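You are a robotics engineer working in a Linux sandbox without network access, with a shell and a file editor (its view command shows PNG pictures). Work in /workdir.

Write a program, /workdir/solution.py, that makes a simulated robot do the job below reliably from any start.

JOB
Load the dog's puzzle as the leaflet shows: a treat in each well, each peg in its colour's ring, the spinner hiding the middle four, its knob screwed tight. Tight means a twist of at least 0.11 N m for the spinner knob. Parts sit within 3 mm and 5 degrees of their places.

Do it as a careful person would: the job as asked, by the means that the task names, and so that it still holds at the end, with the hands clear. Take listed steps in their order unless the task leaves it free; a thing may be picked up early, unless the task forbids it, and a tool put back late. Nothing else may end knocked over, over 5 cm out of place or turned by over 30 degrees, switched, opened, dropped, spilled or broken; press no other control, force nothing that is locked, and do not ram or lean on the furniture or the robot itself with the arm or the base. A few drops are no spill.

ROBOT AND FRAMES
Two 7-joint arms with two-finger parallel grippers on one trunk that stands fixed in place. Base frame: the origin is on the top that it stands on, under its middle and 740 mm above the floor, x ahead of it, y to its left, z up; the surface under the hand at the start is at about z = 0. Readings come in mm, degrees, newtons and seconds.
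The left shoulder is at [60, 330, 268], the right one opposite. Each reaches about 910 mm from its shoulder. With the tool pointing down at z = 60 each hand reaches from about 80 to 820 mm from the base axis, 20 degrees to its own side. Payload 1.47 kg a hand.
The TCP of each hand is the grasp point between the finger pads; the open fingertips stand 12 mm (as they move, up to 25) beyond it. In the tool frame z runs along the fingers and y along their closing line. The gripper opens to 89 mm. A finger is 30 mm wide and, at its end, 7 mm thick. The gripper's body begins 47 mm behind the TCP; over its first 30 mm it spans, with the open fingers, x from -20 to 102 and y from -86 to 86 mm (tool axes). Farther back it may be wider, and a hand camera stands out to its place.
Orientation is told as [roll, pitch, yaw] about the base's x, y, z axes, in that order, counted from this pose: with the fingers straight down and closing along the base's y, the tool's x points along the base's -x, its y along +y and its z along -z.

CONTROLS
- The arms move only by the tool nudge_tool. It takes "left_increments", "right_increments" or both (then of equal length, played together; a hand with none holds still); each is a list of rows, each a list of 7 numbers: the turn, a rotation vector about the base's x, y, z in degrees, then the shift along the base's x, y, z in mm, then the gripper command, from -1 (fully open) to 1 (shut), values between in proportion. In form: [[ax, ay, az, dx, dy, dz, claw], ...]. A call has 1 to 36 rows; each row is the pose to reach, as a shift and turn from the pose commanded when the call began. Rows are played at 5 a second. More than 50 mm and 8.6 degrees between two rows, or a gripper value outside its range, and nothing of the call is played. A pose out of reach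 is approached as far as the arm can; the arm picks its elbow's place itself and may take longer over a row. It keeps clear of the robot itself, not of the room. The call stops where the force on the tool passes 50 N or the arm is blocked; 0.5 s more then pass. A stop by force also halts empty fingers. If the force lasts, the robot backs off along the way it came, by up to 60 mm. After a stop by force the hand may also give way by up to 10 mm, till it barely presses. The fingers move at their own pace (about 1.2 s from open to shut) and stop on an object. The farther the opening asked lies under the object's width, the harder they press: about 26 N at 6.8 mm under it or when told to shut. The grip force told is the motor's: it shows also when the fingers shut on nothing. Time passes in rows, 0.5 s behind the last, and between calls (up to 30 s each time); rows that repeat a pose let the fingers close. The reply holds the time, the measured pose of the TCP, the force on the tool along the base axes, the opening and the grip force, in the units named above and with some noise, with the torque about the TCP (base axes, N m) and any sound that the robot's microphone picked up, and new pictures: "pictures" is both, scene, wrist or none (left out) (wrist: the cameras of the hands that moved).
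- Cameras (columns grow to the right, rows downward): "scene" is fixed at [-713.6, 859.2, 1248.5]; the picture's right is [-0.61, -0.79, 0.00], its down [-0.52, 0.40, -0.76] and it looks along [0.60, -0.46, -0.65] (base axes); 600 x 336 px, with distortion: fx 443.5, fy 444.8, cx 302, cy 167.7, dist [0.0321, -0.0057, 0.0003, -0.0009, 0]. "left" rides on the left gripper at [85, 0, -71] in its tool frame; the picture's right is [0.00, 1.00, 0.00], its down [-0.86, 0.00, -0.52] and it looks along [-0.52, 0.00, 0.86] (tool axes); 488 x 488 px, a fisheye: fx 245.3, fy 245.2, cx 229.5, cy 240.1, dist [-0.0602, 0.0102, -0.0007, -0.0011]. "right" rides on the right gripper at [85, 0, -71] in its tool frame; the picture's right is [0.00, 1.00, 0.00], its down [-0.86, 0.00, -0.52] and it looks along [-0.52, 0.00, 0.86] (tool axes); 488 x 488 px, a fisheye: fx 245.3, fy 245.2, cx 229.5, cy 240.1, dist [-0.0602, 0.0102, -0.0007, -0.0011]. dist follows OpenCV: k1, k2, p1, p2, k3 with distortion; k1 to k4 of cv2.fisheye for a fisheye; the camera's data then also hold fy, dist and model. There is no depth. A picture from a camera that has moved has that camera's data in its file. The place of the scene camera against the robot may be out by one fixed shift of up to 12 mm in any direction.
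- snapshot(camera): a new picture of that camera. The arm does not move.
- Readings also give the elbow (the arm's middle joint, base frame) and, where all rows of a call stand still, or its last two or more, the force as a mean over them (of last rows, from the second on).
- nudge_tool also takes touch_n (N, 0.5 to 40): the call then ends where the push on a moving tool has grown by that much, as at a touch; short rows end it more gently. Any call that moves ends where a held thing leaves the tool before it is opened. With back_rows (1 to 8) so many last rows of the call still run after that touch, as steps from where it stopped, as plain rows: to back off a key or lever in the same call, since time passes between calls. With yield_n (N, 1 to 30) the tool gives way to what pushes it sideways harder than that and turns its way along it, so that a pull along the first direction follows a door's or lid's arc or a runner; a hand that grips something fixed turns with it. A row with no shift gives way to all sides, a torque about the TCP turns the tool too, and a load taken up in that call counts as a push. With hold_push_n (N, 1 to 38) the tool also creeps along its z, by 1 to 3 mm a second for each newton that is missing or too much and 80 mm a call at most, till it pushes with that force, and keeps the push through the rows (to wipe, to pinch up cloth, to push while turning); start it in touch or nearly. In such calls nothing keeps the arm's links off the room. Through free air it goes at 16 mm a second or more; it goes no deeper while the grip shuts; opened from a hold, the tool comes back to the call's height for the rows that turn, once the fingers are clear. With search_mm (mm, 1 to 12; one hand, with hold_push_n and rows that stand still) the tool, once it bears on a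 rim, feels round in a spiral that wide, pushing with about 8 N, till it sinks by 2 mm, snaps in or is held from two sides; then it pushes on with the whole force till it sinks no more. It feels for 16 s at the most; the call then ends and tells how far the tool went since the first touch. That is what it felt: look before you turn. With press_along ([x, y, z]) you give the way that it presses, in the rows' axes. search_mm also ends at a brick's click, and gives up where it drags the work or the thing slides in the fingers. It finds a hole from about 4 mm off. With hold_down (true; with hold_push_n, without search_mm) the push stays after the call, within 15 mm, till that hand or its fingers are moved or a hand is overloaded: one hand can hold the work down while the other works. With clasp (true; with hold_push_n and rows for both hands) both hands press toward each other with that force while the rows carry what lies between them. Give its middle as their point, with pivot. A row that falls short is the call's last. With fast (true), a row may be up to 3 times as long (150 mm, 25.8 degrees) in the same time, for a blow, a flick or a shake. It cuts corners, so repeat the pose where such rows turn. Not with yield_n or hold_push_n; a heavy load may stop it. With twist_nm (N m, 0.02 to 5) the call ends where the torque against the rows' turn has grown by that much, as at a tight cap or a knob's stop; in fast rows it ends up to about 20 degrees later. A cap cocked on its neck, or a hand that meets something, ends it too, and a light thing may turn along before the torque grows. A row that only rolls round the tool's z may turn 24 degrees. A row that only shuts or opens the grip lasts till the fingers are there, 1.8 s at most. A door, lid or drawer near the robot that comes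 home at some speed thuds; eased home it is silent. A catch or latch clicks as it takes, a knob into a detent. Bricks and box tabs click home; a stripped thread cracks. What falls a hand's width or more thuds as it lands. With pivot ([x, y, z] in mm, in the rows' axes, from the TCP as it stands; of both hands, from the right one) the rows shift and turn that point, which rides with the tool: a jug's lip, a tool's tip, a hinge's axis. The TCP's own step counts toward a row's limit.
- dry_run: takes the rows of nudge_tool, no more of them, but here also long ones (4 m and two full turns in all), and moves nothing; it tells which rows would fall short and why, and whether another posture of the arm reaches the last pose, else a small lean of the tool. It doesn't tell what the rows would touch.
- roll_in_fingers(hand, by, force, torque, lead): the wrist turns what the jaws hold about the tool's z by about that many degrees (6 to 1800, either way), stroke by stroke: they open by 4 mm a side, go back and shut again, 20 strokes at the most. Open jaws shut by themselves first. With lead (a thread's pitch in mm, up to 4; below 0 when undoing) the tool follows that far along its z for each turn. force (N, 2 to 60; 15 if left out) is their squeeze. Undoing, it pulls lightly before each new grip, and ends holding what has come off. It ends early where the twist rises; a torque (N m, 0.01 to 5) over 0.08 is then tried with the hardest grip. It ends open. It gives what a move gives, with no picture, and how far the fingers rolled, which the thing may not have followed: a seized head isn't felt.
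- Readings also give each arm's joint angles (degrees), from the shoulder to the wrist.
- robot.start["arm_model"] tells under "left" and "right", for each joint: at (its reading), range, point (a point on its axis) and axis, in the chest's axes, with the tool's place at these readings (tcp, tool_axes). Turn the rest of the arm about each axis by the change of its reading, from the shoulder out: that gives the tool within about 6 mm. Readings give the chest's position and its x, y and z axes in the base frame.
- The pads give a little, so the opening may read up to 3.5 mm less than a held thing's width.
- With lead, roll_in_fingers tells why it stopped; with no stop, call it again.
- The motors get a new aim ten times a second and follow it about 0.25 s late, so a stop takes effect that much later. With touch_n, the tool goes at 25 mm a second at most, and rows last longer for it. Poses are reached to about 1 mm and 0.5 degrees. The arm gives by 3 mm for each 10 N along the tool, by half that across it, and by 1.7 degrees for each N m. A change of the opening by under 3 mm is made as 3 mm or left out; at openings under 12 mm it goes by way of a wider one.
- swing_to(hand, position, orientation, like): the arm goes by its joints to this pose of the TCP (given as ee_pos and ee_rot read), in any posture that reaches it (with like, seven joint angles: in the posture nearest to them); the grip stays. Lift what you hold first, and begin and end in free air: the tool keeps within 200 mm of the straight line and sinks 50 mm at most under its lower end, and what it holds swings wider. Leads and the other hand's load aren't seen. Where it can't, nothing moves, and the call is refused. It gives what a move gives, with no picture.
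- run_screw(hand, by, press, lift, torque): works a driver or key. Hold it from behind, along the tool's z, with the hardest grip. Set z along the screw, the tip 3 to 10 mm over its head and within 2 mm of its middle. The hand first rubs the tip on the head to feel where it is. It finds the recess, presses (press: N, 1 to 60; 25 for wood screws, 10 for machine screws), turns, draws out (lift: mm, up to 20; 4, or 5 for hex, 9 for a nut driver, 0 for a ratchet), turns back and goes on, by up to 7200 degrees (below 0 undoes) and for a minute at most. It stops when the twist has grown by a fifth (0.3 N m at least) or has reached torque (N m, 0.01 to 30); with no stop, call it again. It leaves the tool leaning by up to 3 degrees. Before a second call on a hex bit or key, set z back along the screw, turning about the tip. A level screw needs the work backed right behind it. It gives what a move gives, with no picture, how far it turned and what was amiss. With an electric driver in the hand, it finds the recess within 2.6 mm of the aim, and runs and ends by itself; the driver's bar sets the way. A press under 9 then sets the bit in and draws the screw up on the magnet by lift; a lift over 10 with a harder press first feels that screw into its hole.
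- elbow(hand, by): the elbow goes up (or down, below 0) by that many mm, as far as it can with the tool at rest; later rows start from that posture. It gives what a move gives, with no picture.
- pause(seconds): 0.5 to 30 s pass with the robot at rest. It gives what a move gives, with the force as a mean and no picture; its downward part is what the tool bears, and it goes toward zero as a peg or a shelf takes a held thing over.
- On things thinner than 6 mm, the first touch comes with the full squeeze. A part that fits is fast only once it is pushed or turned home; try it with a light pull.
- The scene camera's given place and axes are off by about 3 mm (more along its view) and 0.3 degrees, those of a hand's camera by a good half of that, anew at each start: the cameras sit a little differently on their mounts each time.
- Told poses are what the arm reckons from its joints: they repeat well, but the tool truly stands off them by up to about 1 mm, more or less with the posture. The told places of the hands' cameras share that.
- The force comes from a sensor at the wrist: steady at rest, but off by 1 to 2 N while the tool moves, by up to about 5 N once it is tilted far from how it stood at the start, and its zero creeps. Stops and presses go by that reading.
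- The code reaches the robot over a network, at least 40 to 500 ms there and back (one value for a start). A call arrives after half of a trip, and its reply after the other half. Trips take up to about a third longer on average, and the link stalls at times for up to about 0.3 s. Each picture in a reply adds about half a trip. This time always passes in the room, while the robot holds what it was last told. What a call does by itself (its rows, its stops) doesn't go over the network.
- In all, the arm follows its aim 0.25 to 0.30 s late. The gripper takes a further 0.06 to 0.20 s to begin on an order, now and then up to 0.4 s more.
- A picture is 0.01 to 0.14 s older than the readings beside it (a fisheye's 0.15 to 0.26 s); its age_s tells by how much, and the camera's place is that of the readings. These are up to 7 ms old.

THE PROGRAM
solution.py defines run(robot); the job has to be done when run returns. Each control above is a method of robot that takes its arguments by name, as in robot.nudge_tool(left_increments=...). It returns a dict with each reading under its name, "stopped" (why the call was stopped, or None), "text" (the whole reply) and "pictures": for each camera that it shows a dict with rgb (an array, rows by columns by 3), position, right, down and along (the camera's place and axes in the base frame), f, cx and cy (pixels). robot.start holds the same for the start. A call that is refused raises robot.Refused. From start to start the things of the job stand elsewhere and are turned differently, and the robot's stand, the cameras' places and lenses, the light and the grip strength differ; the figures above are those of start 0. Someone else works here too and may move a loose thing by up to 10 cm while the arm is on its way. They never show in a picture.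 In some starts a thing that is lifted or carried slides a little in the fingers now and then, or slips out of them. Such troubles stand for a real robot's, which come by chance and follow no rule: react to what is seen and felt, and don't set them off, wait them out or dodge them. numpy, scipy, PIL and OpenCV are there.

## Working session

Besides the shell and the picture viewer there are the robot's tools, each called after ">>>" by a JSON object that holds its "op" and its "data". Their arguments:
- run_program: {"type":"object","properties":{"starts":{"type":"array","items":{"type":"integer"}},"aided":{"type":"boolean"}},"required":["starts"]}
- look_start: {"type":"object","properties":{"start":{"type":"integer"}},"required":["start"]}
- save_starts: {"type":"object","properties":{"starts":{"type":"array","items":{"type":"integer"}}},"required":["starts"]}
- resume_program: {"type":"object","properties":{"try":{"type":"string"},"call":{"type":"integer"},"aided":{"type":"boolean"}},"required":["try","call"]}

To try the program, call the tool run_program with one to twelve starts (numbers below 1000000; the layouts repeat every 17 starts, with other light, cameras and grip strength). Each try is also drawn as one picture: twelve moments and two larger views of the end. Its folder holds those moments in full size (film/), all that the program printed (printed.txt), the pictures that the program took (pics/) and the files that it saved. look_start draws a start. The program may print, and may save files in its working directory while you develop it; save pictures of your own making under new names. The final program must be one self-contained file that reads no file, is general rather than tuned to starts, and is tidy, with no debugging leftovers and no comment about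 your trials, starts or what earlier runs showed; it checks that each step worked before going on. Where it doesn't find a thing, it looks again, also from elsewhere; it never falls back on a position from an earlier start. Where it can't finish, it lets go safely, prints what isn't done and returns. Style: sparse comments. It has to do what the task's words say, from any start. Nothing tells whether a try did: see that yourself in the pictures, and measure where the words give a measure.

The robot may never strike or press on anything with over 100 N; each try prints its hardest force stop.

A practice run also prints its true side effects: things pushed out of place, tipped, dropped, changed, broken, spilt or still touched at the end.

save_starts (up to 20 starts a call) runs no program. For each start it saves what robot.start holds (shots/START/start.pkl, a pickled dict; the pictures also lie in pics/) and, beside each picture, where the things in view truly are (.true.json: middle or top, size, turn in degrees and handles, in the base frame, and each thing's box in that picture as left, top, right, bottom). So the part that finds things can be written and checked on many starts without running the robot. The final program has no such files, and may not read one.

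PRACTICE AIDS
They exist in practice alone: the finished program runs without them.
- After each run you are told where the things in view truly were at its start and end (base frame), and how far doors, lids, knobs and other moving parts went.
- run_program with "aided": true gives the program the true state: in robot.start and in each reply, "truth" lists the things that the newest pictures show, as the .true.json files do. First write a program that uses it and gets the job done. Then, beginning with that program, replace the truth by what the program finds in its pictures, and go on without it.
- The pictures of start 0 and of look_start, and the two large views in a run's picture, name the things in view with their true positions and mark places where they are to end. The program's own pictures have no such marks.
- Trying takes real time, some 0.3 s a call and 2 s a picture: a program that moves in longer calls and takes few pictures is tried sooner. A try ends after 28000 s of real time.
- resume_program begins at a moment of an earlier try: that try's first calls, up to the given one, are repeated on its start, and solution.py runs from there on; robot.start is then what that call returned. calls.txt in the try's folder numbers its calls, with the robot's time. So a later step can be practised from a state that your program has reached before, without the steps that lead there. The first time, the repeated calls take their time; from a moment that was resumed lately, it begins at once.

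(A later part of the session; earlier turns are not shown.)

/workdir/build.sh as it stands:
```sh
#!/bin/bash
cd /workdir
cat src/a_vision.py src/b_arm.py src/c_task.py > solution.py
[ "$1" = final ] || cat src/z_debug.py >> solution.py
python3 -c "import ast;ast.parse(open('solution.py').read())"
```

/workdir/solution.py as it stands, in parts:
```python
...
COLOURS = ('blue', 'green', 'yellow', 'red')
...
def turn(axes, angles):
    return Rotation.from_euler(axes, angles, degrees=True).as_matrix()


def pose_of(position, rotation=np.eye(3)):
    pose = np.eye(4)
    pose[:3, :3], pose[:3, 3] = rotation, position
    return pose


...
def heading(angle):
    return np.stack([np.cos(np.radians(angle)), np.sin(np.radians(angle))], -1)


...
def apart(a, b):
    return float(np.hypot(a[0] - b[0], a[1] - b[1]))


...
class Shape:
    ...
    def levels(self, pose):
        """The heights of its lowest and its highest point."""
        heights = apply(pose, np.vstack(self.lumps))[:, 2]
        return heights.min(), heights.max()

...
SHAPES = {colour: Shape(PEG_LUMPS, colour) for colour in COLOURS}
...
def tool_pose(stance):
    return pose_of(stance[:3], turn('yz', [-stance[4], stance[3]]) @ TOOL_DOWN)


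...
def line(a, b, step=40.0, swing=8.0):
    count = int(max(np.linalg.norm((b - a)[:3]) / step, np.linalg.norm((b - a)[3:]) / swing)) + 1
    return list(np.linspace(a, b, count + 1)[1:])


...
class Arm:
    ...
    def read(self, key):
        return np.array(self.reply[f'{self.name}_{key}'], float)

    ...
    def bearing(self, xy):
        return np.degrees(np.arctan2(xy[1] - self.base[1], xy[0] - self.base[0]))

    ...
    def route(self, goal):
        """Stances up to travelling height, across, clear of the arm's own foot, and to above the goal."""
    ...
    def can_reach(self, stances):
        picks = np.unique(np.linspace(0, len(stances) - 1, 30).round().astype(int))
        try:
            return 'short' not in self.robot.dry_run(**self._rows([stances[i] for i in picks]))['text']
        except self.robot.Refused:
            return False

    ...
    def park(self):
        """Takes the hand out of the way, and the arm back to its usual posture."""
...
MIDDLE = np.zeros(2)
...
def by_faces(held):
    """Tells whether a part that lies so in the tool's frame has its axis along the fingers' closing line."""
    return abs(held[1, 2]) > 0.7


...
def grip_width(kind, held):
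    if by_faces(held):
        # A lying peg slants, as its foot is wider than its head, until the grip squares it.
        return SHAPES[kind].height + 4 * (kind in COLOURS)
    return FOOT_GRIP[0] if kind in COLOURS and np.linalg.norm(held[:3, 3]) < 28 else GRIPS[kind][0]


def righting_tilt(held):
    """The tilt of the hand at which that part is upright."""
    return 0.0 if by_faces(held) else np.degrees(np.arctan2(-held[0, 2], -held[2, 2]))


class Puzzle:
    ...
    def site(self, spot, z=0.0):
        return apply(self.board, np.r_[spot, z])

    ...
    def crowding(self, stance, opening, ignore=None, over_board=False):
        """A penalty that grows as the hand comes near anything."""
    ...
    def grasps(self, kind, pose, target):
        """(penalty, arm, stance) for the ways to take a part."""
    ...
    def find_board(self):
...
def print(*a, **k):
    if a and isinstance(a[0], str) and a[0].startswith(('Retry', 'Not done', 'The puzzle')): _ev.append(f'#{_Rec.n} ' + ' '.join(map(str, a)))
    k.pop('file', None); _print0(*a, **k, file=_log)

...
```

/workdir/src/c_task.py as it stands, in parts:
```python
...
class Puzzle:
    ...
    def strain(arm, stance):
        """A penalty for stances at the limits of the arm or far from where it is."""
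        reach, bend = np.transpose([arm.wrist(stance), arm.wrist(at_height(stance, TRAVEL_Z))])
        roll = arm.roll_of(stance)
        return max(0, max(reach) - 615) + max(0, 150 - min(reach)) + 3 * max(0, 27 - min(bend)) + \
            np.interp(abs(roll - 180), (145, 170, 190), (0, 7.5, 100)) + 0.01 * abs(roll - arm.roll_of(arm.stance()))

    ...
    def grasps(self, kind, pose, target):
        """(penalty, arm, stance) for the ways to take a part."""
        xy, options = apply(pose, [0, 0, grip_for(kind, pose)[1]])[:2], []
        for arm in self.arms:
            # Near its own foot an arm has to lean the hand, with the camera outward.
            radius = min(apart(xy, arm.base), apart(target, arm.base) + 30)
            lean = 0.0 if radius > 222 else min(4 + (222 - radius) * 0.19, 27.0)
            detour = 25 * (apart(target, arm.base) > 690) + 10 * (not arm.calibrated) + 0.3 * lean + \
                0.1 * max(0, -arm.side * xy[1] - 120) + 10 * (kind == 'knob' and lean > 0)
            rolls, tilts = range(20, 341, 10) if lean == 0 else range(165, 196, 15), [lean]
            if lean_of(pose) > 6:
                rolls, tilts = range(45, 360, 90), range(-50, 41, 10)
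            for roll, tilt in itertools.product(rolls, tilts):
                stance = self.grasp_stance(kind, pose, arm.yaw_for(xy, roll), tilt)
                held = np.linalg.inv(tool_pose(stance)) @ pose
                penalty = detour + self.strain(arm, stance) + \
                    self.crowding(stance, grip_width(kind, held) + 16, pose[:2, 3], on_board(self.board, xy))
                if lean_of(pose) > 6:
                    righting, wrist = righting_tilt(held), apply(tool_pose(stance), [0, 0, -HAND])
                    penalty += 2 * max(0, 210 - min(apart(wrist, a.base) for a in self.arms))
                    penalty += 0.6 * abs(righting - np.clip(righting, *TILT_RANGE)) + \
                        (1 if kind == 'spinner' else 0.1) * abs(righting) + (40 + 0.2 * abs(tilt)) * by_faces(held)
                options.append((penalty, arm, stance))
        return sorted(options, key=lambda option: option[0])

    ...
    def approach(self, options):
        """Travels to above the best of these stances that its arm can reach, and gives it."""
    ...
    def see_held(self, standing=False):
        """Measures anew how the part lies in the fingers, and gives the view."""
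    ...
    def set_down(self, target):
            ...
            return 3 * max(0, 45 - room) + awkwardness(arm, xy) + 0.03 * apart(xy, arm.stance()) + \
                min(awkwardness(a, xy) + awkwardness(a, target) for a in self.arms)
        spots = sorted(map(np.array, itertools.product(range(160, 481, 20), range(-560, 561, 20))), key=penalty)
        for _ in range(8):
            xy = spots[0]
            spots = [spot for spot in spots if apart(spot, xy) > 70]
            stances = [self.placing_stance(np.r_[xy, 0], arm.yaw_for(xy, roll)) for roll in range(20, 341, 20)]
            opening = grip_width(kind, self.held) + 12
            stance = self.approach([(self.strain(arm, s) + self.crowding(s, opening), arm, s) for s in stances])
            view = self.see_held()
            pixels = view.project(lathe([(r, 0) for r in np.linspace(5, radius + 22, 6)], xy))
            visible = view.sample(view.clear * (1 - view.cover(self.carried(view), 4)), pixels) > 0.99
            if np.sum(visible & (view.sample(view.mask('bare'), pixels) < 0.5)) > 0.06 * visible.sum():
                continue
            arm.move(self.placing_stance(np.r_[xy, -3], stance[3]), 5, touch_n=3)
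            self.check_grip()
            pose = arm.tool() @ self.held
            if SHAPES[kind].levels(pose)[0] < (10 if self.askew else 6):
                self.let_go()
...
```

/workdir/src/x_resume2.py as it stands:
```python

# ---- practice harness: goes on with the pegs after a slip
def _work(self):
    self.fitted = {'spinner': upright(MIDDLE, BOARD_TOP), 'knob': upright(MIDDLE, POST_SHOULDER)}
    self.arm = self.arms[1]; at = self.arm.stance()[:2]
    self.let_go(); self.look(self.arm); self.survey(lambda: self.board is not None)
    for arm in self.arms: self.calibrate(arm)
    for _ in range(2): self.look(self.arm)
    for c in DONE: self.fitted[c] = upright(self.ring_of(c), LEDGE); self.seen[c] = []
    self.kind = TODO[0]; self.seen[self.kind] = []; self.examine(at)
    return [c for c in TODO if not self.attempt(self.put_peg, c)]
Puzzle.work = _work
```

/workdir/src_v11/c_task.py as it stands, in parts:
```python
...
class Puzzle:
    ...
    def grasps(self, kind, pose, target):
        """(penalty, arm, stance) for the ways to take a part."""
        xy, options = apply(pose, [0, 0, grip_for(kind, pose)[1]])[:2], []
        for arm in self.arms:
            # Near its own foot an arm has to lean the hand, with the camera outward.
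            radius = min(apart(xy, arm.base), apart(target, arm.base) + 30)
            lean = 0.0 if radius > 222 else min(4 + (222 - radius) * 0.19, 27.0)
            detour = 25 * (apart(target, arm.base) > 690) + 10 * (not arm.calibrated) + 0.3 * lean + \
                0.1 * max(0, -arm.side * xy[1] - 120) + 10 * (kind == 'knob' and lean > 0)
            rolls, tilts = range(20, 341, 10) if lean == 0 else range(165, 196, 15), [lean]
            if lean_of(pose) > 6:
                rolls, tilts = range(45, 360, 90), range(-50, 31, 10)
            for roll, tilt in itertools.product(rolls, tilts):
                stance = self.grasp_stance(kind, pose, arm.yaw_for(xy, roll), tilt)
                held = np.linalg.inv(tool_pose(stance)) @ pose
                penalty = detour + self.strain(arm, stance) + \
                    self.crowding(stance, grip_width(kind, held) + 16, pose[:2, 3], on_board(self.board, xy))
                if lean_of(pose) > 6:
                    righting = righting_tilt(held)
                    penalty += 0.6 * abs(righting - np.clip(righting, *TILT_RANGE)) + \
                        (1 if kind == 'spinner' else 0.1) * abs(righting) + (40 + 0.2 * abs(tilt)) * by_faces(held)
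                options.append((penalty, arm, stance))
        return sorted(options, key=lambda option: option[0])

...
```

>>> {"op": "resume_program", "data": {"try": "044_start208", "call": 308}}

```text
start 208: the program ran to its end; ended at 809 s after 121 calls; force stops 0; side effects: none; picture: runs/047_start208/film.png
truly, at the start (base frame, mm): dog puzzle board middle [337.0, -26.0, 39.0], turned 171.0 degrees; dog treat middle [256.0, 381.0, 12.0], turned -84.0 degrees; dog treat middle [258.0, 326.0, 12.0], turned -84.0 degrees; dog treat middle [267.0, 268.0, 12.0], turned -84.0 degrees; dog treat middle [270.0, 209.0, 12.0], turned -84.0 degrees; dog treat middle [314.0, 385.0, 12.0], turned -84.0 degrees; dog treat middle [316.0, 330.0, 12.0], turned -84.0 degrees; dog treat middle [325.0, 275.0, 12.0], turned -84.0 degrees; dog treat middle [328.0, 217.0, 12.0], turned -84.0 degrees; puzzle peg middle [544.0, -378.0, 26.0], turned -70.0 degrees; puzzle peg middle [323.0, -206.0, 26.0], turned 96.0 degrees; puzzle peg middle [211.0, -295.0, 26.0], turned 80.0 degrees; puzzle peg middle [451.0, -285.0, 26.0], turned -73.0 degrees; clover spinner middle [495.0, 288.0, 14.0], turned -132.0 degrees; spinner knob middle [321.0, -405.0, 10.0], turned 19.0 degrees; treat tin middle [292.0, 298.0, 5.0], turned -84.0 degrees
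truly, at the end (base frame, mm): dog puzzle board middle [336.0, -26.0, 39.0], turned 170.0 degrees; dog treat middle [219.0, -58.0, 16.0], turned -34.0 degrees; dog treat middle [439.0, -96.0, 16.0], turned -106.0 degrees; puzzle peg middle [544.0, -378.0, 26.0], turned -70.0 degrees; puzzle peg middle [216.0, -58.0, 52.0], turned -79.0 degrees; puzzle peg middle [457.0, 7.0, 52.0], turned -118.0 degrees; puzzle peg middle [233.0, 44.0, 52.0], turned 122.0 degrees; clover spinner middle [336.0, -26.0, 50.0], turned 170.0 degrees; spinner knob middle [336.0, -26.0, 75.0], turned 75.0 degrees; treat tin middle [292.0, 298.0, 5.0], turned -84.0 degrees; dog lead middle [695.0, 426.0, 11.0], turned -75.0 degrees
#121 The puzzle is loaded.
```

```bash
cd /workdir; grep -v 'fit refine' runs/047_start208/log.txt | sed -n 18,140p | cut -c1-220
```

```text
#29 t656.4 r raise_elbow<approach<hover_over<pick<fetch<bring {'by': 300} p[323.3, -204.9, 144.8] r[-0.1, -0.3, -19.5] F[0.8, -0.1, -0.4] T0.01 w88.8/0.1 J3=-26.6  right hand out of reach, approached as far as the arm ca
#31 t663.4 r travel<approach<hover_over<pick<fetch  p[166.6, -273.3, 145.2] r[0.2, -29.8, 178.4] F[1.5, 0.1, -0.6] T0.0 w54.0/0.0 J3=-2.2 
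#33 t664.6 r move<pick<fetch<bring<put_on  p[166.3, -273.8, 89.8] r[0.2, -30.1, 178.4] F[1.0, -0.1, -0.8] T-0.01 w74.8/0.1 J3=-2.1 
#34 t665.7 r move<pick<fetch<bring<put_on {'touch_n': 6} p[166.8, -273.4, 85.2] r[0.2, -29.8, 178.9] F[1.3, 0.0, -0.6] T-0.01 w74.8/0.1 J3=-2.0 
   fit pick yellow [ 159.97 -248.61   24.22] yaw 64.2 lean 103.8 d[-0.56  0.16  0.  ] m0.68
#36 t669.5 r pick<fetch<bring<put_on<put_peg {'touch_n': 5} p[166.8, -273.6, 30.5] r[0.2, -29.8, 179.4] F[1.4, 0.1, -0.5] T0.0 w68.9/0.1 J3=-2.0 
#37 t671.4 r grip<pick<fetch<bring<put_on  p[166.9, -273.5, 30.7] r[0.2, -29.8, 179.4] F[1.3, 0.2, -0.3] T0.0 w56.5/27.3 J3=-2.0 
   fit see_held yellow [ 157.39 -249.93   24.22] yaw 64.2 lean 103.8 d[2.57 1.24 0.  ] m0.70
#39 t673.2 r move<rise<pick<fetch<bring  p[166.9, -274.0, 144.8] r[-0.2, -29.9, 179.6] F[1.3, 0.2, -1.3] T-0.01 w52.5/27.5 J3=-2.9 
#41 t676.0 r travel<approach<set_down<fetch<bring  p[299.3, -243.6, 144.8] r[0.0, 0.3, 164.8] F[1.0, 0.1, -0.5] T0.0 w52.5/27.1 J3=7.8 
   fit see_held yellow [ 300.33 -219.99  132.03] yaw 7.2 lean 102.0 d[ 0.    0.46 -2.35] m0.23
   fit see_held yellow [ 300.39 -219.78  131.21] yaw 7.2 lean 102.0 d[0.   0.24 0.83] m0.16
   fit see_held yellow [ 300.43 -219.63  126.34] yaw 7.2 lean 102.0 d[ 0.    0.08 -0.04] m0.18
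   fit see_held yellow [ 298.57 -219.61  128.92] yaw 7.2 lean 102.0 d[ 1.8   0.1  -3.11] m0.22
#43 t681.6 r move<set_down<fetch<bring<put_on {'touch_n': 3} p[299.1, -243.9, 37.3] r[-0.1, 0.3, 164.8] F[0.8, -0.1, 0.1] T0.01 w52.1/27.4 J3=10.0 stopped in row 24 (right hand): the force on the tool changed by as much 
#44 t682.9 r grip<let_go<set_down<fetch<bring  p[299.1, -244.0, 37.3] r[-0.2, -0.2, 164.8] F[1.1, 0.1, -0.2] T0.01 w65.9/0.0 J3=9.6 
#45 t684.6 r move<rise<let_go<set_down<fetch  p[298.2, -243.9, 144.9] r[0.2, 0.0, 164.8] F[0.9, -0.1, -0.4] T0.01 w65.9/0.1 J3=8.1 
#46 t688.4 r travel<look_round<examine<set_down<fetch  p[305.3, -217.8, 144.7] r[0.3, 0.0, 99.5] F[0.9, -0.3, -0.3] T0.01 w88.8/0.0 J3=24.8 
#48 t693.5 r travel<look_round<examine<set_down<fetch  p[305.6, -217.3, 145.1] r[0.2, -0.2, -140.6] F[0.9, -0.2, -0.2] T0.01 w88.8/0.1 J3=0.8 
#50 t698.4 r travel<look_round<examine<set_down<fetch  p[305.6, -217.7, 144.6] r[-0.1, -0.2, -20.4] F[1.0, -0.2, -0.3] T0.0 w88.8/0.0 J3=-24.8 
   stray yellow from [ 297.95 -240.29   18.  ] mid [ 296.99 -246.57   18.55] lean 105 low -1.2 m0.98
#52 dry right hand would fall short: row 19, 20, 21, 22, 23, 24, 25, 26, 28, 29, 30 (row 19: joint 2, 7 at its end (1 is at the shoulder); short by 1.0 mm and 75.0 degrees; another posture of the arm reaches 
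#54 t702.1 r travel<approach<hover_over<pick<fetch  p[296.9, -246.6, 144.8] r[0.0, 0.0, -12.9] F[0.7, -0.1, -0.3] T0.0 w54.0/0.0 J3=-27.8 
#56 t703.4 r move<pick<fetch<bring<put_on  p[297.3, -246.4, 90.4] r[-0.1, 0.1, -12.9] F[1.1, -0.1, 0.0] T0.01 w74.8/0.1 J3=-32.0 
#57 t704.4 r move<pick<fetch<bring<put_on {'touch_n': 6} p[296.8, -246.3, 81.5] r[-0.1, 0.0, -12.4] F[1.0, -0.2, -0.2] T0.01 w74.8/0.1 J3=-32.7 
   fit pick yellow [ 302.8  -222.33   24.97] yaw 124.8 lean 104.6 d[ 0.41  0.16 -0.  ] m0.86
#59 t708.1 r pick<fetch<bring<put_on<put_peg {'touch_n': 5} p[297.3, -246.5, 32.7] r[-0.1, 0.1, -12.5] F[1.0, -0.3, -0.1] T0.02 w68.9/0.1 J3=-37.2 
#60 t709.9 r grip<pick<fetch<bring<put_on  p[297.2, -246.2, 33.1] r[0.0, 0.1, -12.4] F[0.9, -0.1, 1.0] T0.01 w54.8/26.8 J3=-37.1 
   fit see_held yellow [ 302.64 -222.29   24.97] yaw 124.8 lean 104.6 d[-0.17 -0.16 -0.  ] m0.76
#62 t711.8 r move<rise<pick<fetch<bring  p[296.8, -246.3, 145.2] r[-0.1, 0.0, -12.4] F[0.9, -0.2, -0.6] T0.0 w53.5/23.4 J3=-27.5 
#64 t713.4 r travel<approach<set_down<fetch<bring  p[310.9, -262.7, 144.7] r[-0.1, -0.3, -20.9] F[0.7, -0.2, -0.3] T0.01 w53.5/23.5 J3=-28.4 
   fit see_held yellow [ 319.99 -239.56  136.04] yaw 115.8 lean 104.5 d[-0.    0.35 -0.48] m0.44
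   fit see_held yellow [ 320.   -239.52  134.98] yaw 115.8 lean 104.5 d[0.   0.4  2.45] m0.35
   fit see_held yellow [ 320.21 -238.97  131.33] yaw 115.8 lean 104.5 d[0.   0.99 2.8 ] m0.08
   fit see_held yellow [ 318.48 -238.65  137.54] yaw 115.8 lean 104.5 d[-1.73  0.31  1.49] m0.50
#66 t719.1 r move<set_down<fetch<bring<put_on {'touch_n': 3} p[311.5, -263.2, 34.9] r[-0.1, -0.3, -20.9] F[0.8, -0.1, 0.5] T0.01 w53.1/23.0 J3=-37.6 stopped in row 24 (right hand): the force on the tool changed by as muc
#67 t720.3 r grip<let_go<set_down<fetch<bring  p[311.5, -263.2, 34.8] r[-0.1, -0.3, -20.9] F[0.8, -0.3, -0.1] T0.01 w65.9/0.0 J3=-37.5 
#68 t722.0 r move<rise<let_go<set_down<fetch  p[310.9, -263.7, 145.6] r[0.2, -0.1, -20.9] F[0.7, -0.2, -0.3] T0.0 w65.9/0.0 J3=-28.5 
#69 t723.6 r travel<look_round<examine<set_down<fetch  p[319.7, -239.5, 144.9] r[0.1, 0.0, -25.9] F[0.7, -0.3, -0.1] T0.01 w88.8/0.0 J3=-26.3 
#71 t728.7 r travel<look_round<examine<set_down<fetch  p[319.7, -239.6, 144.1] r[0.1, 0.2, -145.8] F[0.7, -0.4, 0.0] T0.01 w88.8/0.1 J3=-1.1 
#73 t734.0 r travel<look_round<examine<set_down<fetch  p[319.5, -240.2, 144.9] r[0.1, 0.0, 94.0] F[0.8, -0.4, -0.3] T0.01 w88.8/0.0 J3=23.7 
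   stray yellow from [ 312.61 -260.22   19.  ] mid [ 310.73 -265.85   18.92] lean 104 low -0.7 m0.98
#76 t738.2 r travel<approach<hover_over<pick<fetch  p[304.3, -282.8, 145.4] r[0.0, -10.1, 69.3] F[1.1, 0.0, -0.3] T0.03 w54.0/0.0 J3=14.4 
#78 t739.5 r move<pick<fetch<bring<put_on  p[303.9, -283.1, 89.8] r[0.1, -10.0, 69.4] F[0.8, -0.2, -0.3] T0.04 w54.0/0.0 J3=16.2 
#79 t741.1 r move<pick<fetch<bring<put_on {'touch_n': 6} p[304.0, -282.7, 69.3] r[0.0, -10.0, 69.4] F[0.8, 0.0, -0.2] T0.04 w54.0/0.2 J3=16.5 
   fit pick yellow [ 319.86 -243.02   25.23] yaw 126.3 lean 104.3 d[ 0.42 -0.29 -0.  ] m0.93
#81 t744.4 r pick<fetch<bring<put_on<put_peg {'touch_n': 5} p[304.9, -283.3, 31.3] r[0.0, -9.6, 69.4] F[0.7, 0.1, -0.5] T0.04 w44.7/0.1 J3=15.7 
#82 t746.2 r grip<pick<fetch<bring<put_on  p[304.6, -283.3, 31.2] r[0.1, -9.6, 69.4] F[0.8, 0.1, -0.2] T0.03 w29.6/27.8 J3=15.7 
   fit see_held yellow [ 320.03 -242.39   25.23] yaw 126.3 lean 104.3 d[ 0.65 -0.2   0.  ] m0.68
#84 t748.0 r move<rise<pick<fetch<bring  p[304.1, -283.7, 144.8] r[0.0, -9.5, 69.3] F[1.1, 0.1, -0.6] T0.03 w29.6/28.1 J3=13.7 
#86 t751.1 r travel<approach<set_down<fetch<bring  p[315.8, -292.2, 145.4] r[0.2, 54.9, 71.2] F[0.5, -2.2, -0.3] T-0.17 w29.6/27.8 J3=72.2 
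   fit see_held yellow [ 319.87 -279.39  104.75] yaw -135.1 lean 39.8 d[-0.    0.3   1.39] m0.72
   fit see_held yellow [ 319.86 -279.39  104.74] yaw -135.1 lean 39.8 d[-0.    0.31  5.38] m0.72
   fit see_held yellow [ 320.15 -279.49   95.36] yaw -135.1 lean 39.8 d[0. 0. 0.] m0.00
   fit see_held yellow [ 319.76 -279.39  104.67] yaw -135.1 lean 39.8 d[-0.03  0.1  -0.09] m0.72
#88 t756.0 r move<set_down<fetch<bring<put_on {'touch_n': 3} p[316.3, -293.4, 54.9] r[0.2, 54.7, 71.2] F[0.3, -1.9, 0.2] T-0.16 w29.6/28.1 J3=45.3 stopped in row 20 (right hand): the force on the tool changed by as much 
#89 t757.2 r grip<let_go<set_down<fetch<bring  p[316.3, -293.4, 54.8] r[0.2, 54.7, 71.2] F[0.4, -2.1, 0.0] T-0.16 w43.3/0.0 J3=45.3 
#90 t758.7 r move<rise<let_go<set_down<fetch  p[315.2, -292.9, 145.7] r[0.2, 54.7, 71.3] F[0.6, -2.3, 0.0] T-0.17 w43.3/0.0 J3=50.1 
#91 t759.6 r raise_elbow<look_round<examine<set_down<fetch<bring {'by': 300} p[315.4, -292.9, 145.3] r[0.2, 54.8, 71.2] F[0.5, -2.3, -0.1] T-0.18 w43.3/0.0 J3=50.0  right hand out of reach, approached as far as the arm c
#92 t762.3 r travel<look_round<examine<set_down<fetch  p[326.0, -279.1, 145.2] r[-0.2, 0.4, 85.8] F[0.5, -0.6, 0.0] T0.01 w88.8/0.0 J3=13.3 
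#94 t767.4 r travel<look_round<examine<set_down<fetch  p[325.6, -278.9, 144.9] r[0.0, -0.2, -154.4] F[0.6, -0.2, -0.2] T0.0 w88.8/0.0 J3=-10.7 
#96 t772.5 r travel<look_round<examine<set_down<fetch  p[325.3, -279.0, 145.3] r[0.3, 0.0, -34.4] F[0.5, -0.2, -0.1] T0.01 w88.8/0.1 J3=-36.3 
   fit examine yellow [ 324.94 -265.95   -0.  ] yaw -0.0 lean 0.0 d[ 0.47 -0.47 -0.  ] m0.77
#99 t774.1 r travel<approach<hover_over<pick<fetch  p[324.6, -265.8, 145.0] r[0.0, 0.0, -36.6] F[0.7, -0.5, -0.1] T0.0 w54.0/0.1 J3=-34.6 
#101 t775.4 r move<pick<fetch<bring<put_on  p[324.4, -265.7, 89.8] r[-0.1, 0.1, -36.5] F[0.4, -0.1, 0.0] T0.0 w54.0/0.1 J3=-39.8 
#102 t776.2 r move<pick<fetch<bring<put_on {'touch_n': 6} p[324.7, -264.8, 87.6] r[0.0, 0.0, -36.6] F[0.5, -0.2, 0.0] T0.0 w54.0/0.1 J3=-40.0 
   fit pick yellow [ 324.81 -265.34    0.  ] yaw -0.0 lean 0.0 d[ 0.46 -0.05  0.  ] m0.94
#104 t778.7 r pick<fetch<bring<put_on<put_peg {'touch_n': 5} p[324.8, -265.6, 51.9] r[0.0, 0.0, -36.1] F[0.7, -0.3, 0.0] T0.0 w44.7/0.0 J3=-44.1 
#105 t780.5 r grip<pick<fetch<bring<put_on  p[324.8, -265.6, 52.0] r[0.0, 0.0, -36.1] F[0.5, -0.5, 0.3] T0.0 w29.2/28.0 J3=-44.0 
   fit see_held yellow [ 324.59 -265.03   -0.  ] yaw -0.0 lean 0.0 d[-0.36  0.33 -0.  ] m0.87
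#107 t782.2 r move<rise<pick<fetch<bring  p[324.2, -265.5, 144.8] r[0.0, 0.0, -36.1] F[0.8, -0.5, -0.6] T0.0 w29.2/27.8 J3=-34.1 
#109 t787.4 r travel<approach<bring<put_on<put_peg  p[216.7, -58.7, 144.7] r[0.2, 0.1, -160.1] F[0.8, -0.5, -0.4] T0.0 w29.2/28.1 J3=17.3 
   fit see_held yellow [217.39 -58.84  92.7 ] yaw -124.0 lean 0.2 d[ 0.   -0.15 -0.  ] m0.94
   fit see_held yellow [217.39 -58.84  92.68] yaw -124.0 lean 0.2 d[ 0.   -0.15  3.98] m0.93
   fit see_held yellow [217.36 -58.77  90.67] yaw -124.0 lean 0.2 d[ 0.   -0.22  5.96] m0.26
   fit see_held yellow [216.73 -59.1   92.08] yaw -124.0 lean 0.2 d[ 0.71  0.02 -0.62] m0.96
#111 t789.1 r align<bring<put_on<put_peg  p[215.7, -58.8, 93.8] r[0.0, 0.2, -160.0] F[0.4, -0.5, -0.7] T0.0 w29.2/27.9 J3=19.1 
   fit see_held yellow [216.46 -58.88  42.08] yaw -123.9 lean 0.2 d[0.   0.15 0.28] m0.89
   fit see_held yellow [216.46 -58.88  42.09] yaw -123.9 lean 0.2 d[0.   0.15 4.29] m0.89
   fit see_held yellow [216.47 -58.89  42.06] yaw -123.9 lean 0.2 d[0.   0.17 8.26] m0.87
   fit see_held yellow [216.1  -59.01  41.7 ] yaw -123.9 lean 0.2 d[ 0.39  0.   -0.39] m0.89
#113 t792.7 r lower<insert<put_on<put_peg {'touch_n': 4} p[216.1, -58.1, 78.2] r[0.0, 0.2, -160.0] F[0.7, -0.3, 0.4] T0.0 w29.2/28.1 J3=19.8 stopped in row 14 (right hand): the force on the tool changed by as much as was
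#114 t794.3 r grip<let_go<put_on<put_peg  p[216.1, -58.0, 78.2] r[0.0, 0.2, -160.0] F[0.7, -0.3, 0.1] T0.01 w42.8/0.1 J3=19.8 
#115 t795.6 r move<rise<let_go<put_on<put_peg  p[215.7, -58.7, 145.0] r[-0.1, 0.2, -160.0] F[0.7, -0.2, -0.3] T0.0 w42.8/0.0 J3=17.8 
   fit measure yellow [216.49 -58.1   26.4 ] yaw -9.5 lean 0.2 d[-0.18  0.19  0.4 ] m0.42
#117 t797.9 r grip<press_home<put_on<put_peg  p[215.8, -58.7, 144.8] r[0.0, 0.2, -160.0] F[0.7, -0.3, -0.4] T0.0 w0.0/21.5 J3=17.8 
#118 t798.9 r move<press_home<put_on<put_peg  p[217.0, -58.6, 115.1] r[0.0, 0.1, -160.0] F[0.8, -0.4, -0.2] T0.01 w0.0/20.7 J3=18.8 
#119 t802.5 r move<press_home<put_on<put_peg {'touch_n': 3} p[217.1, -58.1, 102.6] r[0.0, 0.2, -160.0] F[0.8, -0.3, 0.3] T0.0 w0.0/20.7 J3=19.3 stopped in row 15 (right hand): the force on the tool changed by as much as 
#120 t803.6 r move<rise<press_home<put_on<put_peg  p[216.4, -58.7, 144.7] r[-0.1, 0.3, -160.0] F[0.9, -0.2, -0.3] T0.0 w0.0/20.3 J3=18.0 
#121 t808.6 r travel<park<withdraw  p[319.9, -450.2, 259.6] r[0.0, -0.3, -44.9] F[0.6, -0.2, -0.2] T0.0 w0.0/20.6 J3=-44.0 
The puzzle is loaded.
```

View /workdir/runs/047_start208/film.png

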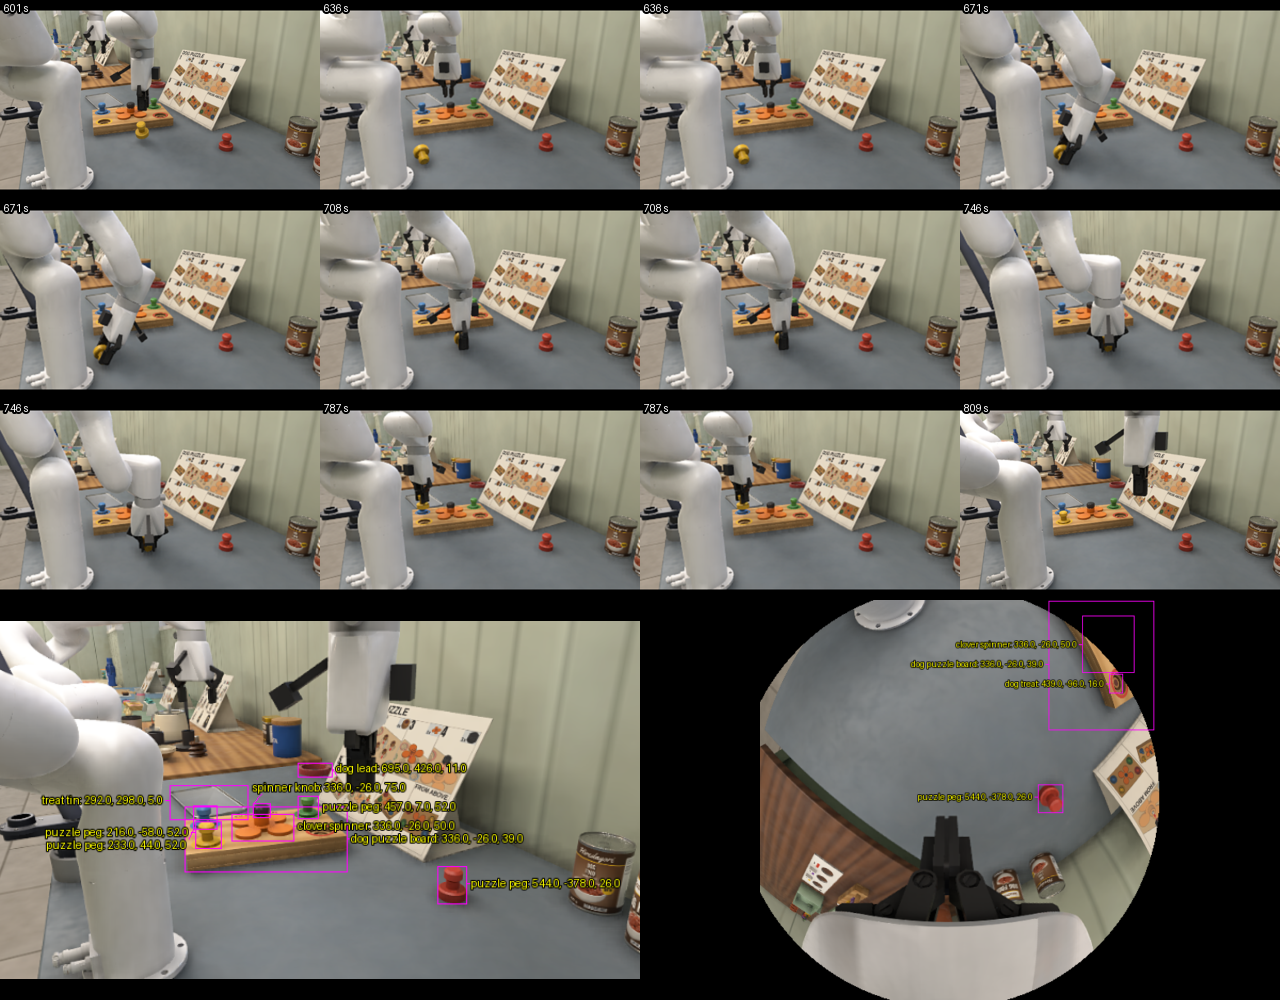

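```bash
cd /workdir; cat > src/x_map.py <<'E'

# ---- practice harness: which grasps of a lying part can be reached (dry runs only)
def _work(self):
    self.find_board()
    for arm in self.arms: arm.park()
    self.seen = {k: [] for k in self.seen}
    out = open('map.txt', 'w')
    for kind in KINDS:
      for xy in SPOTS:
        row = []
        for az in range(0, 360, STEP):
            lean = 103.5 if kind in COLOURS else 90
            R = turn('yz', [lean, az]); h = SHAPES[kind].height
            pose = pose_of(np.r_[xy, 0] - R @ [0, 0, h / 2], R); pose[2, 3] -= SHAPES[kind].levels(pose)[0]
            tried, res = [], 'NONE'
            for pen, arm, stance in self.grasps(kind, pose, self.site(MIDDLE)):
                if sum(a is arm for a, _ in tried) >= 9 or sum(a is arm and apart(s, stance) < 40 and np.abs(s[3:] - stance[3:]).max() < 19 for a, s in tried): continue
                tried.append((arm, stance))
                path = arm.route(stance)
                if arm.can_reach(path + line(path[-1], stance)):
                    held = np.linalg.inv(tool_pose(stance)) @ pose
                    crowd = self.crowding(stance, grip_width(kind, held) + 16, pose[:2, 3])
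                    res = f"{arm.name[0]}{'F' if by_faces(held) else 's'}{len(tried)} p{pen:.0f} c{crowd:.0f} t{stance[4]:.0f} r{righting_tilt(held):.0f}"
                    break
            row.append(f'{az}:{res}')
        print(kind, xy, ' | '.join(row), file=out, flush=True)
    return []
Puzzle.work = _work
E
./build.sh final; cat src/x_map.py >> solution.py; echo "KINDS=['red']; STEP=45; SPOTS=[(161,-274),(180,-330),(160,-400),(220,-330),(130,-200),(150,-120),(130,0),(297,-246),(300,-420),(420,-300),(480,-450),(230,-480)]" >> solution.py
```

```text
(no output)
```

>>> {"op": "run_program", "data": {"starts": [208]}}

```text
start 208: the program ran to its end; ended at 32 s after 187 calls; force stops 0; side effects: none; picture: runs/048_start208/film.png
truly, at the start (base frame, mm): dog puzzle board middle [337.0, -26.0, 39.0], turned 171.0 degrees; dog treat middle [256.0, 381.0, 12.0], turned -84.0 degrees; dog treat middle [258.0, 326.0, 12.0], turned -84.0 degrees; dog treat middle [267.0, 268.0, 12.0], turned -84.0 degrees; dog treat middle [270.0, 209.0, 12.0], turned -84.0 degrees; dog treat middle [314.0, 385.0, 12.0], turned -84.0 degrees; dog treat middle [316.0, 330.0, 12.0], turned -84.0 degrees; dog treat middle [325.0, 275.0, 12.0], turned -84.0 degrees; dog treat middle [328.0, 217.0, 12.0], turned -84.0 degrees; puzzle peg middle [544.0, -378.0, 26.0], turned -70.0 degrees; puzzle peg middle [323.0, -206.0, 26.0], turned 96.0 degrees; puzzle peg middle [211.0, -295.0, 26.0], turned 80.0 degrees; puzzle peg middle [451.0, -285.0, 26.0], turned -73.0 degrees; clover spinner middle [495.0, 288.0, 14.0], turned -132.0 degrees; spinner knob middle [321.0, -405.0, 10.0], turned 19.0 degrees; treat tin middle [292.0, 298.0, 5.0], turned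 -84.0 degrees
truly, at the end (base frame, mm): dog puzzle board middle [337.0, -26.0, 39.0], turned 171.0 degrees; dog treat middle [256.0, 381.0, 12.0], turned -84.0 degrees; dog treat middle [258.0, 326.0, 12.0], turned -84.0 degrees; dog treat middle [267.0, 268.0, 12.0], turned -84.0 degrees; dog treat middle [270.0, 209.0, 12.0], turned -84.0 degrees; dog treat middle [314.0, 385.0, 12.0], turned -84.0 degrees; dog treat middle [316.0, 330.0, 12.0], turned -84.0 degrees; dog treat middle [325.0, 275.0, 12.0], turned -84.0 degrees; dog treat middle [328.0, 217.0, 12.0], turned -84.0 degrees; puzzle peg middle [544.0, -378.0, 26.0], turned -70.0 degrees; puzzle peg middle [323.0, -206.0, 26.0], turned 96.0 degrees; puzzle peg middle [211.0, -295.0, 26.0], turned 80.0 degrees; puzzle peg middle [451.0, -285.0, 26.0], turned -73.0 degrees; clover spinner middle [495.0, 288.0, 14.0], turned -132.0 degrees; spinner knob middle [321.0, -405.0, 10.0], turned 19.0 degrees; treat tin middle [292.0, 298.0, 5.0], turned -84.0 degrees
The puzzle is loaded.
```

```bash
cd /workdir; cat runs/048_start208/map.txt
```

```text
red (161, -274) 0:rs1 p30 c0 t40 r-64 | 45:rs1 p29 c0 t40 r-63 | 90:rs1 p29 c0 t40 r-64 | 135:rF1 p65 c0 t30 r0 | 180:NONE | 225:rs2 p106 c11 t30 r134 | 270:rF1 p66 c1 t30 r0 | 315:rF4 p64 c0 t30 r0
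red (180, -330) 0:rs1 p29 c0 t40 r-64 | 45:rs1 p29 c0 t40 r-63 | 90:rF1 p65 c0 t30 r0 | 135:NONE | 180:rs1 p95 c0 t30 r134 | 225:NONE | 270:rF1 p65 c0 t30 r0 | 315:rs2 p36 c0 t-50 r53
red (160, -400) 0:rs1 p29 c0 t40 r-64 | 45:rF7 p76 c0 t-40 r0 | 90:rF1 p65 c0 t30 r0 | 135:rs2 p100 c0 t-50 r-154 | 180:rF2 p74 c6 t-50 r0 | 225:rF2 p76 c0 t-40 r0 | 270:rs2 p36 c0 t-50 r54 | 315:rs3 p52 c0 t-50 r53
red (220, -330) 0:rs1 p27 c0 t40 r-64 | 45:rs1 p27 c0 t40 r-63 | 90:rs1 p35 c0 t30 r-74 | 135:rF1 p61 c0 t20 r0 | 180:rs1 p86 c0 t20 r124 | 225:rF1 p60 c0 t-20 r0 | 270:rs2 p49 c0 t-30 r74 | 315:rs2 p34 c0 t-50 r53
red (130, -200) 0:rs1 p29 c0 t40 r-64 | 45:rs1 p42 c2 t-50 r53 | 90:rs1 p27 c0 t40 r-64 | 135:rF1 p61 c0 t20 r0 | 180:rF1 p61 c0 t20 r0 | 225:rF1 p80 c17 t30 r0 | 270:rF1 p63 c0 t-30 r0 | 315:rF1 p61 c0 t20 r0
red (150, -120) 0:rF1 p65 c13 t0 r0 | 45:rs1 p39 c2 t20 r-84 | 90:lF1 p63 c10 t10 r0 | 135:lF1 p51 c0 t0 r0 | 180:ls1 p25 c2 t40 r-64 | 225:rs2 p62 c0 t-10 r-114 | 270:ls1 p52 c0 t0 r-104 | 315:ls1 p37 c13 t40 r-64
red (130, 0) 0:ls1 p47 c3 t10 r-94 | 45:lF1 p52 c0 t0 r0 | 90:rs1 p41 c4 t20 r-84 | 135:ls1 p59 c2 t-10 r-113 | 180:ls1 p74 c0 t10 r114 | 225:lF1 p52 c0 t0 r0 | 270:lF1 p53 c0 t0 r0 | 315:ls1 p59 c7 t0 r-104
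red (297, -246) 0:rs1 p23 c0 t40 r-64 | 45:rs2 p37 c0 t20 r-84 | 90:rs2 p38 c1 t20 r-84 | 135:rs1 p43 c0 t10 r-94 | 180:rF1 p51 c0 t0 r0 | 225:rF1 p50 c0 t0 r0 | 270:rF2 p52 c0 t0 r0 | 315:rs2 p30 c0 t-50 r53
red (300, -420) 0:rs1 p23 c0 t40 r-64 | 45:rs1 p22 c0 t40 r-63 | 90:rs1 p43 c0 t10 r-94 | 135:rF1 p51 c0 t0 r0 | 180:rF1 p50 c0 t0 r0 | 225:rF3 p53 c0 t0 r0 | 270:rs2 p30 c0 t-50 r54 | 315:rs2 p33 c0 t-50 r53
red (420, -300) 0:rs1 p44 c0 t10 r-94 | 45:rs1 p30 c0 t30 r-74 | 90:rs1 p27 c4 t40 r-64 | 135:rs1 p43 c0 t10 r-94 | 180:ls1 p47 c0 t30 r-74 | 225:rF1 p50 c0 t0 r0 | 270:rs2 p37 c0 t-40 r64 | 315:rs2 p37 c0 t-40 r64
red (480, -450) 0:rF1 p52 c2 t0 r0 | 45:rs1 p51 c1 t0 r-104 | 90:rs1 p29 c0 t30 r-74 | 135:rs1 p44 c0 t10 r-94 | 180:rF1 p52 c2 t0 r0 | 225:rF2 p52 c0 t0 r0 | 270:rs2 p31 c1 t-50 r54 | 315:rF1 p51 c0 t0 r0
red (230, -480) 0:rs1 p23 c0 t40 r-64 | 45:rs1 p22 c0 t40 r-63 | 90:rF1 p53 c0 t0 r0 | 135:rF1 p53 c0 t0 r0 | 180:rF1 p52 c0 t0 r0 | 225:rs3 p49 c0 t-30 r74 | 270:rs2 p30 c0 t-50 r54 | 315:rF3 p51 c0 t0 r0
```

```bash
cd /workdir; python3 - <<'E'
p='src/c_task.py'; s=open(p).read()
s=s.replace("range(45, 360, 90), range(-50, 41, 10)","range(45, 360, 90), range(-50, 31, 10)")
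old="""            stance = self.approach([(self.strain(arm, s) + self.crowding(s, opening), arm, s) for s in stances])
            view = self.see_held()
"""
new="""            # A peg held by its ends is laid down with its head outward, as it is best stood up from there.
            outward = 30 * (kind in COLOURS and by_faces(self.held)) * heading(arm.bearing(xy))
            stance = self.approach([(self.strain(arm, s) + self.crowding(s, opening) - outward @ (tool_pose(s) @ self.held)[:2, 2],
                                     arm, s) for s in stances])
            view = self.see_held()
"""
assert old in s
s=s.replace(old,new)
open(p,'w').write(s)
E
awk 'length>135' src/c_task.py
./build.sh; cat src/x_resume2.py >> solution.py; echo "DONE=['blue','green']; TODO=['yellow','red']" >> solution.py
```

```text
(no output)
```

>>> {"op": "resume_program", "data": {"try": "044_start208", "call": 308}}

```text
start 208: the program ran to its end; ended at 769 s after 99 calls; force stops 0; side effects: none; picture: runs/049_start208/film.png
truly, at the start (base frame, mm): dog puzzle board middle [337.0, -26.0, 39.0], turned 171.0 degrees; dog treat middle [256.0, 381.0, 12.0], turned -84.0 degrees; dog treat middle [258.0, 326.0, 12.0], turned -84.0 degrees; dog treat middle [267.0, 268.0, 12.0], turned -84.0 degrees; dog treat middle [270.0, 209.0, 12.0], turned -84.0 degrees; dog treat middle [314.0, 385.0, 12.0], turned -84.0 degrees; dog treat middle [316.0, 330.0, 12.0], turned -84.0 degrees; dog treat middle [325.0, 275.0, 12.0], turned -84.0 degrees; dog treat middle [328.0, 217.0, 12.0], turned -84.0 degrees; puzzle peg middle [544.0, -378.0, 26.0], turned -70.0 degrees; puzzle peg middle [323.0, -206.0, 26.0], turned 96.0 degrees; puzzle peg middle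 [211.0, -295.0, 26.0], turned 80.0 degrees; puzzle peg middle [451.0, -285.0, 26.0], turned -73.0 degrees; clover spinner middle [495.0, 288.0, 14.0], turned -132.0 degrees; spinner knob middle [321.0, -405.0, 10.0], turned 19.0 degrees; treat tin middle [292.0, 298.0, 5.0], turned -84.0 degrees
truly, at the end (base frame, mm): dog puzzle board middle [336.0, -26.0, 39.0], turned 170.0 degrees; dog treat middle [219.0, -58.0, 16.0], turned -34.0 degrees; dog treat middle [439.0, -96.0, 16.0], turned -106.0 degrees; puzzle peg middle [439.0, -96.0, 52.0], turned 108.0 degrees; puzzle peg middle [216.0, -59.0, 52.0], turned -61.0 degrees; puzzle peg middle [457.0, 7.0, 52.0], turned -118.0 degrees; puzzle peg middle [233.0, 44.0, 52.0], turned 122.0 degrees; clover spinner middle [336.0, -26.0, 50.0], turned 170.0 degrees; spinner knob middle [336.0, -26.0, 75.0], turned 75.0 degrees; treat tin middle [292.0, 298.0, 5.0], turned -84.0 degrees; dog lead middle [695.0, 426.0, 11.0], turned -75.0 degrees
#44 it is not in the fingers
#99 The puzzle is loaded.
```

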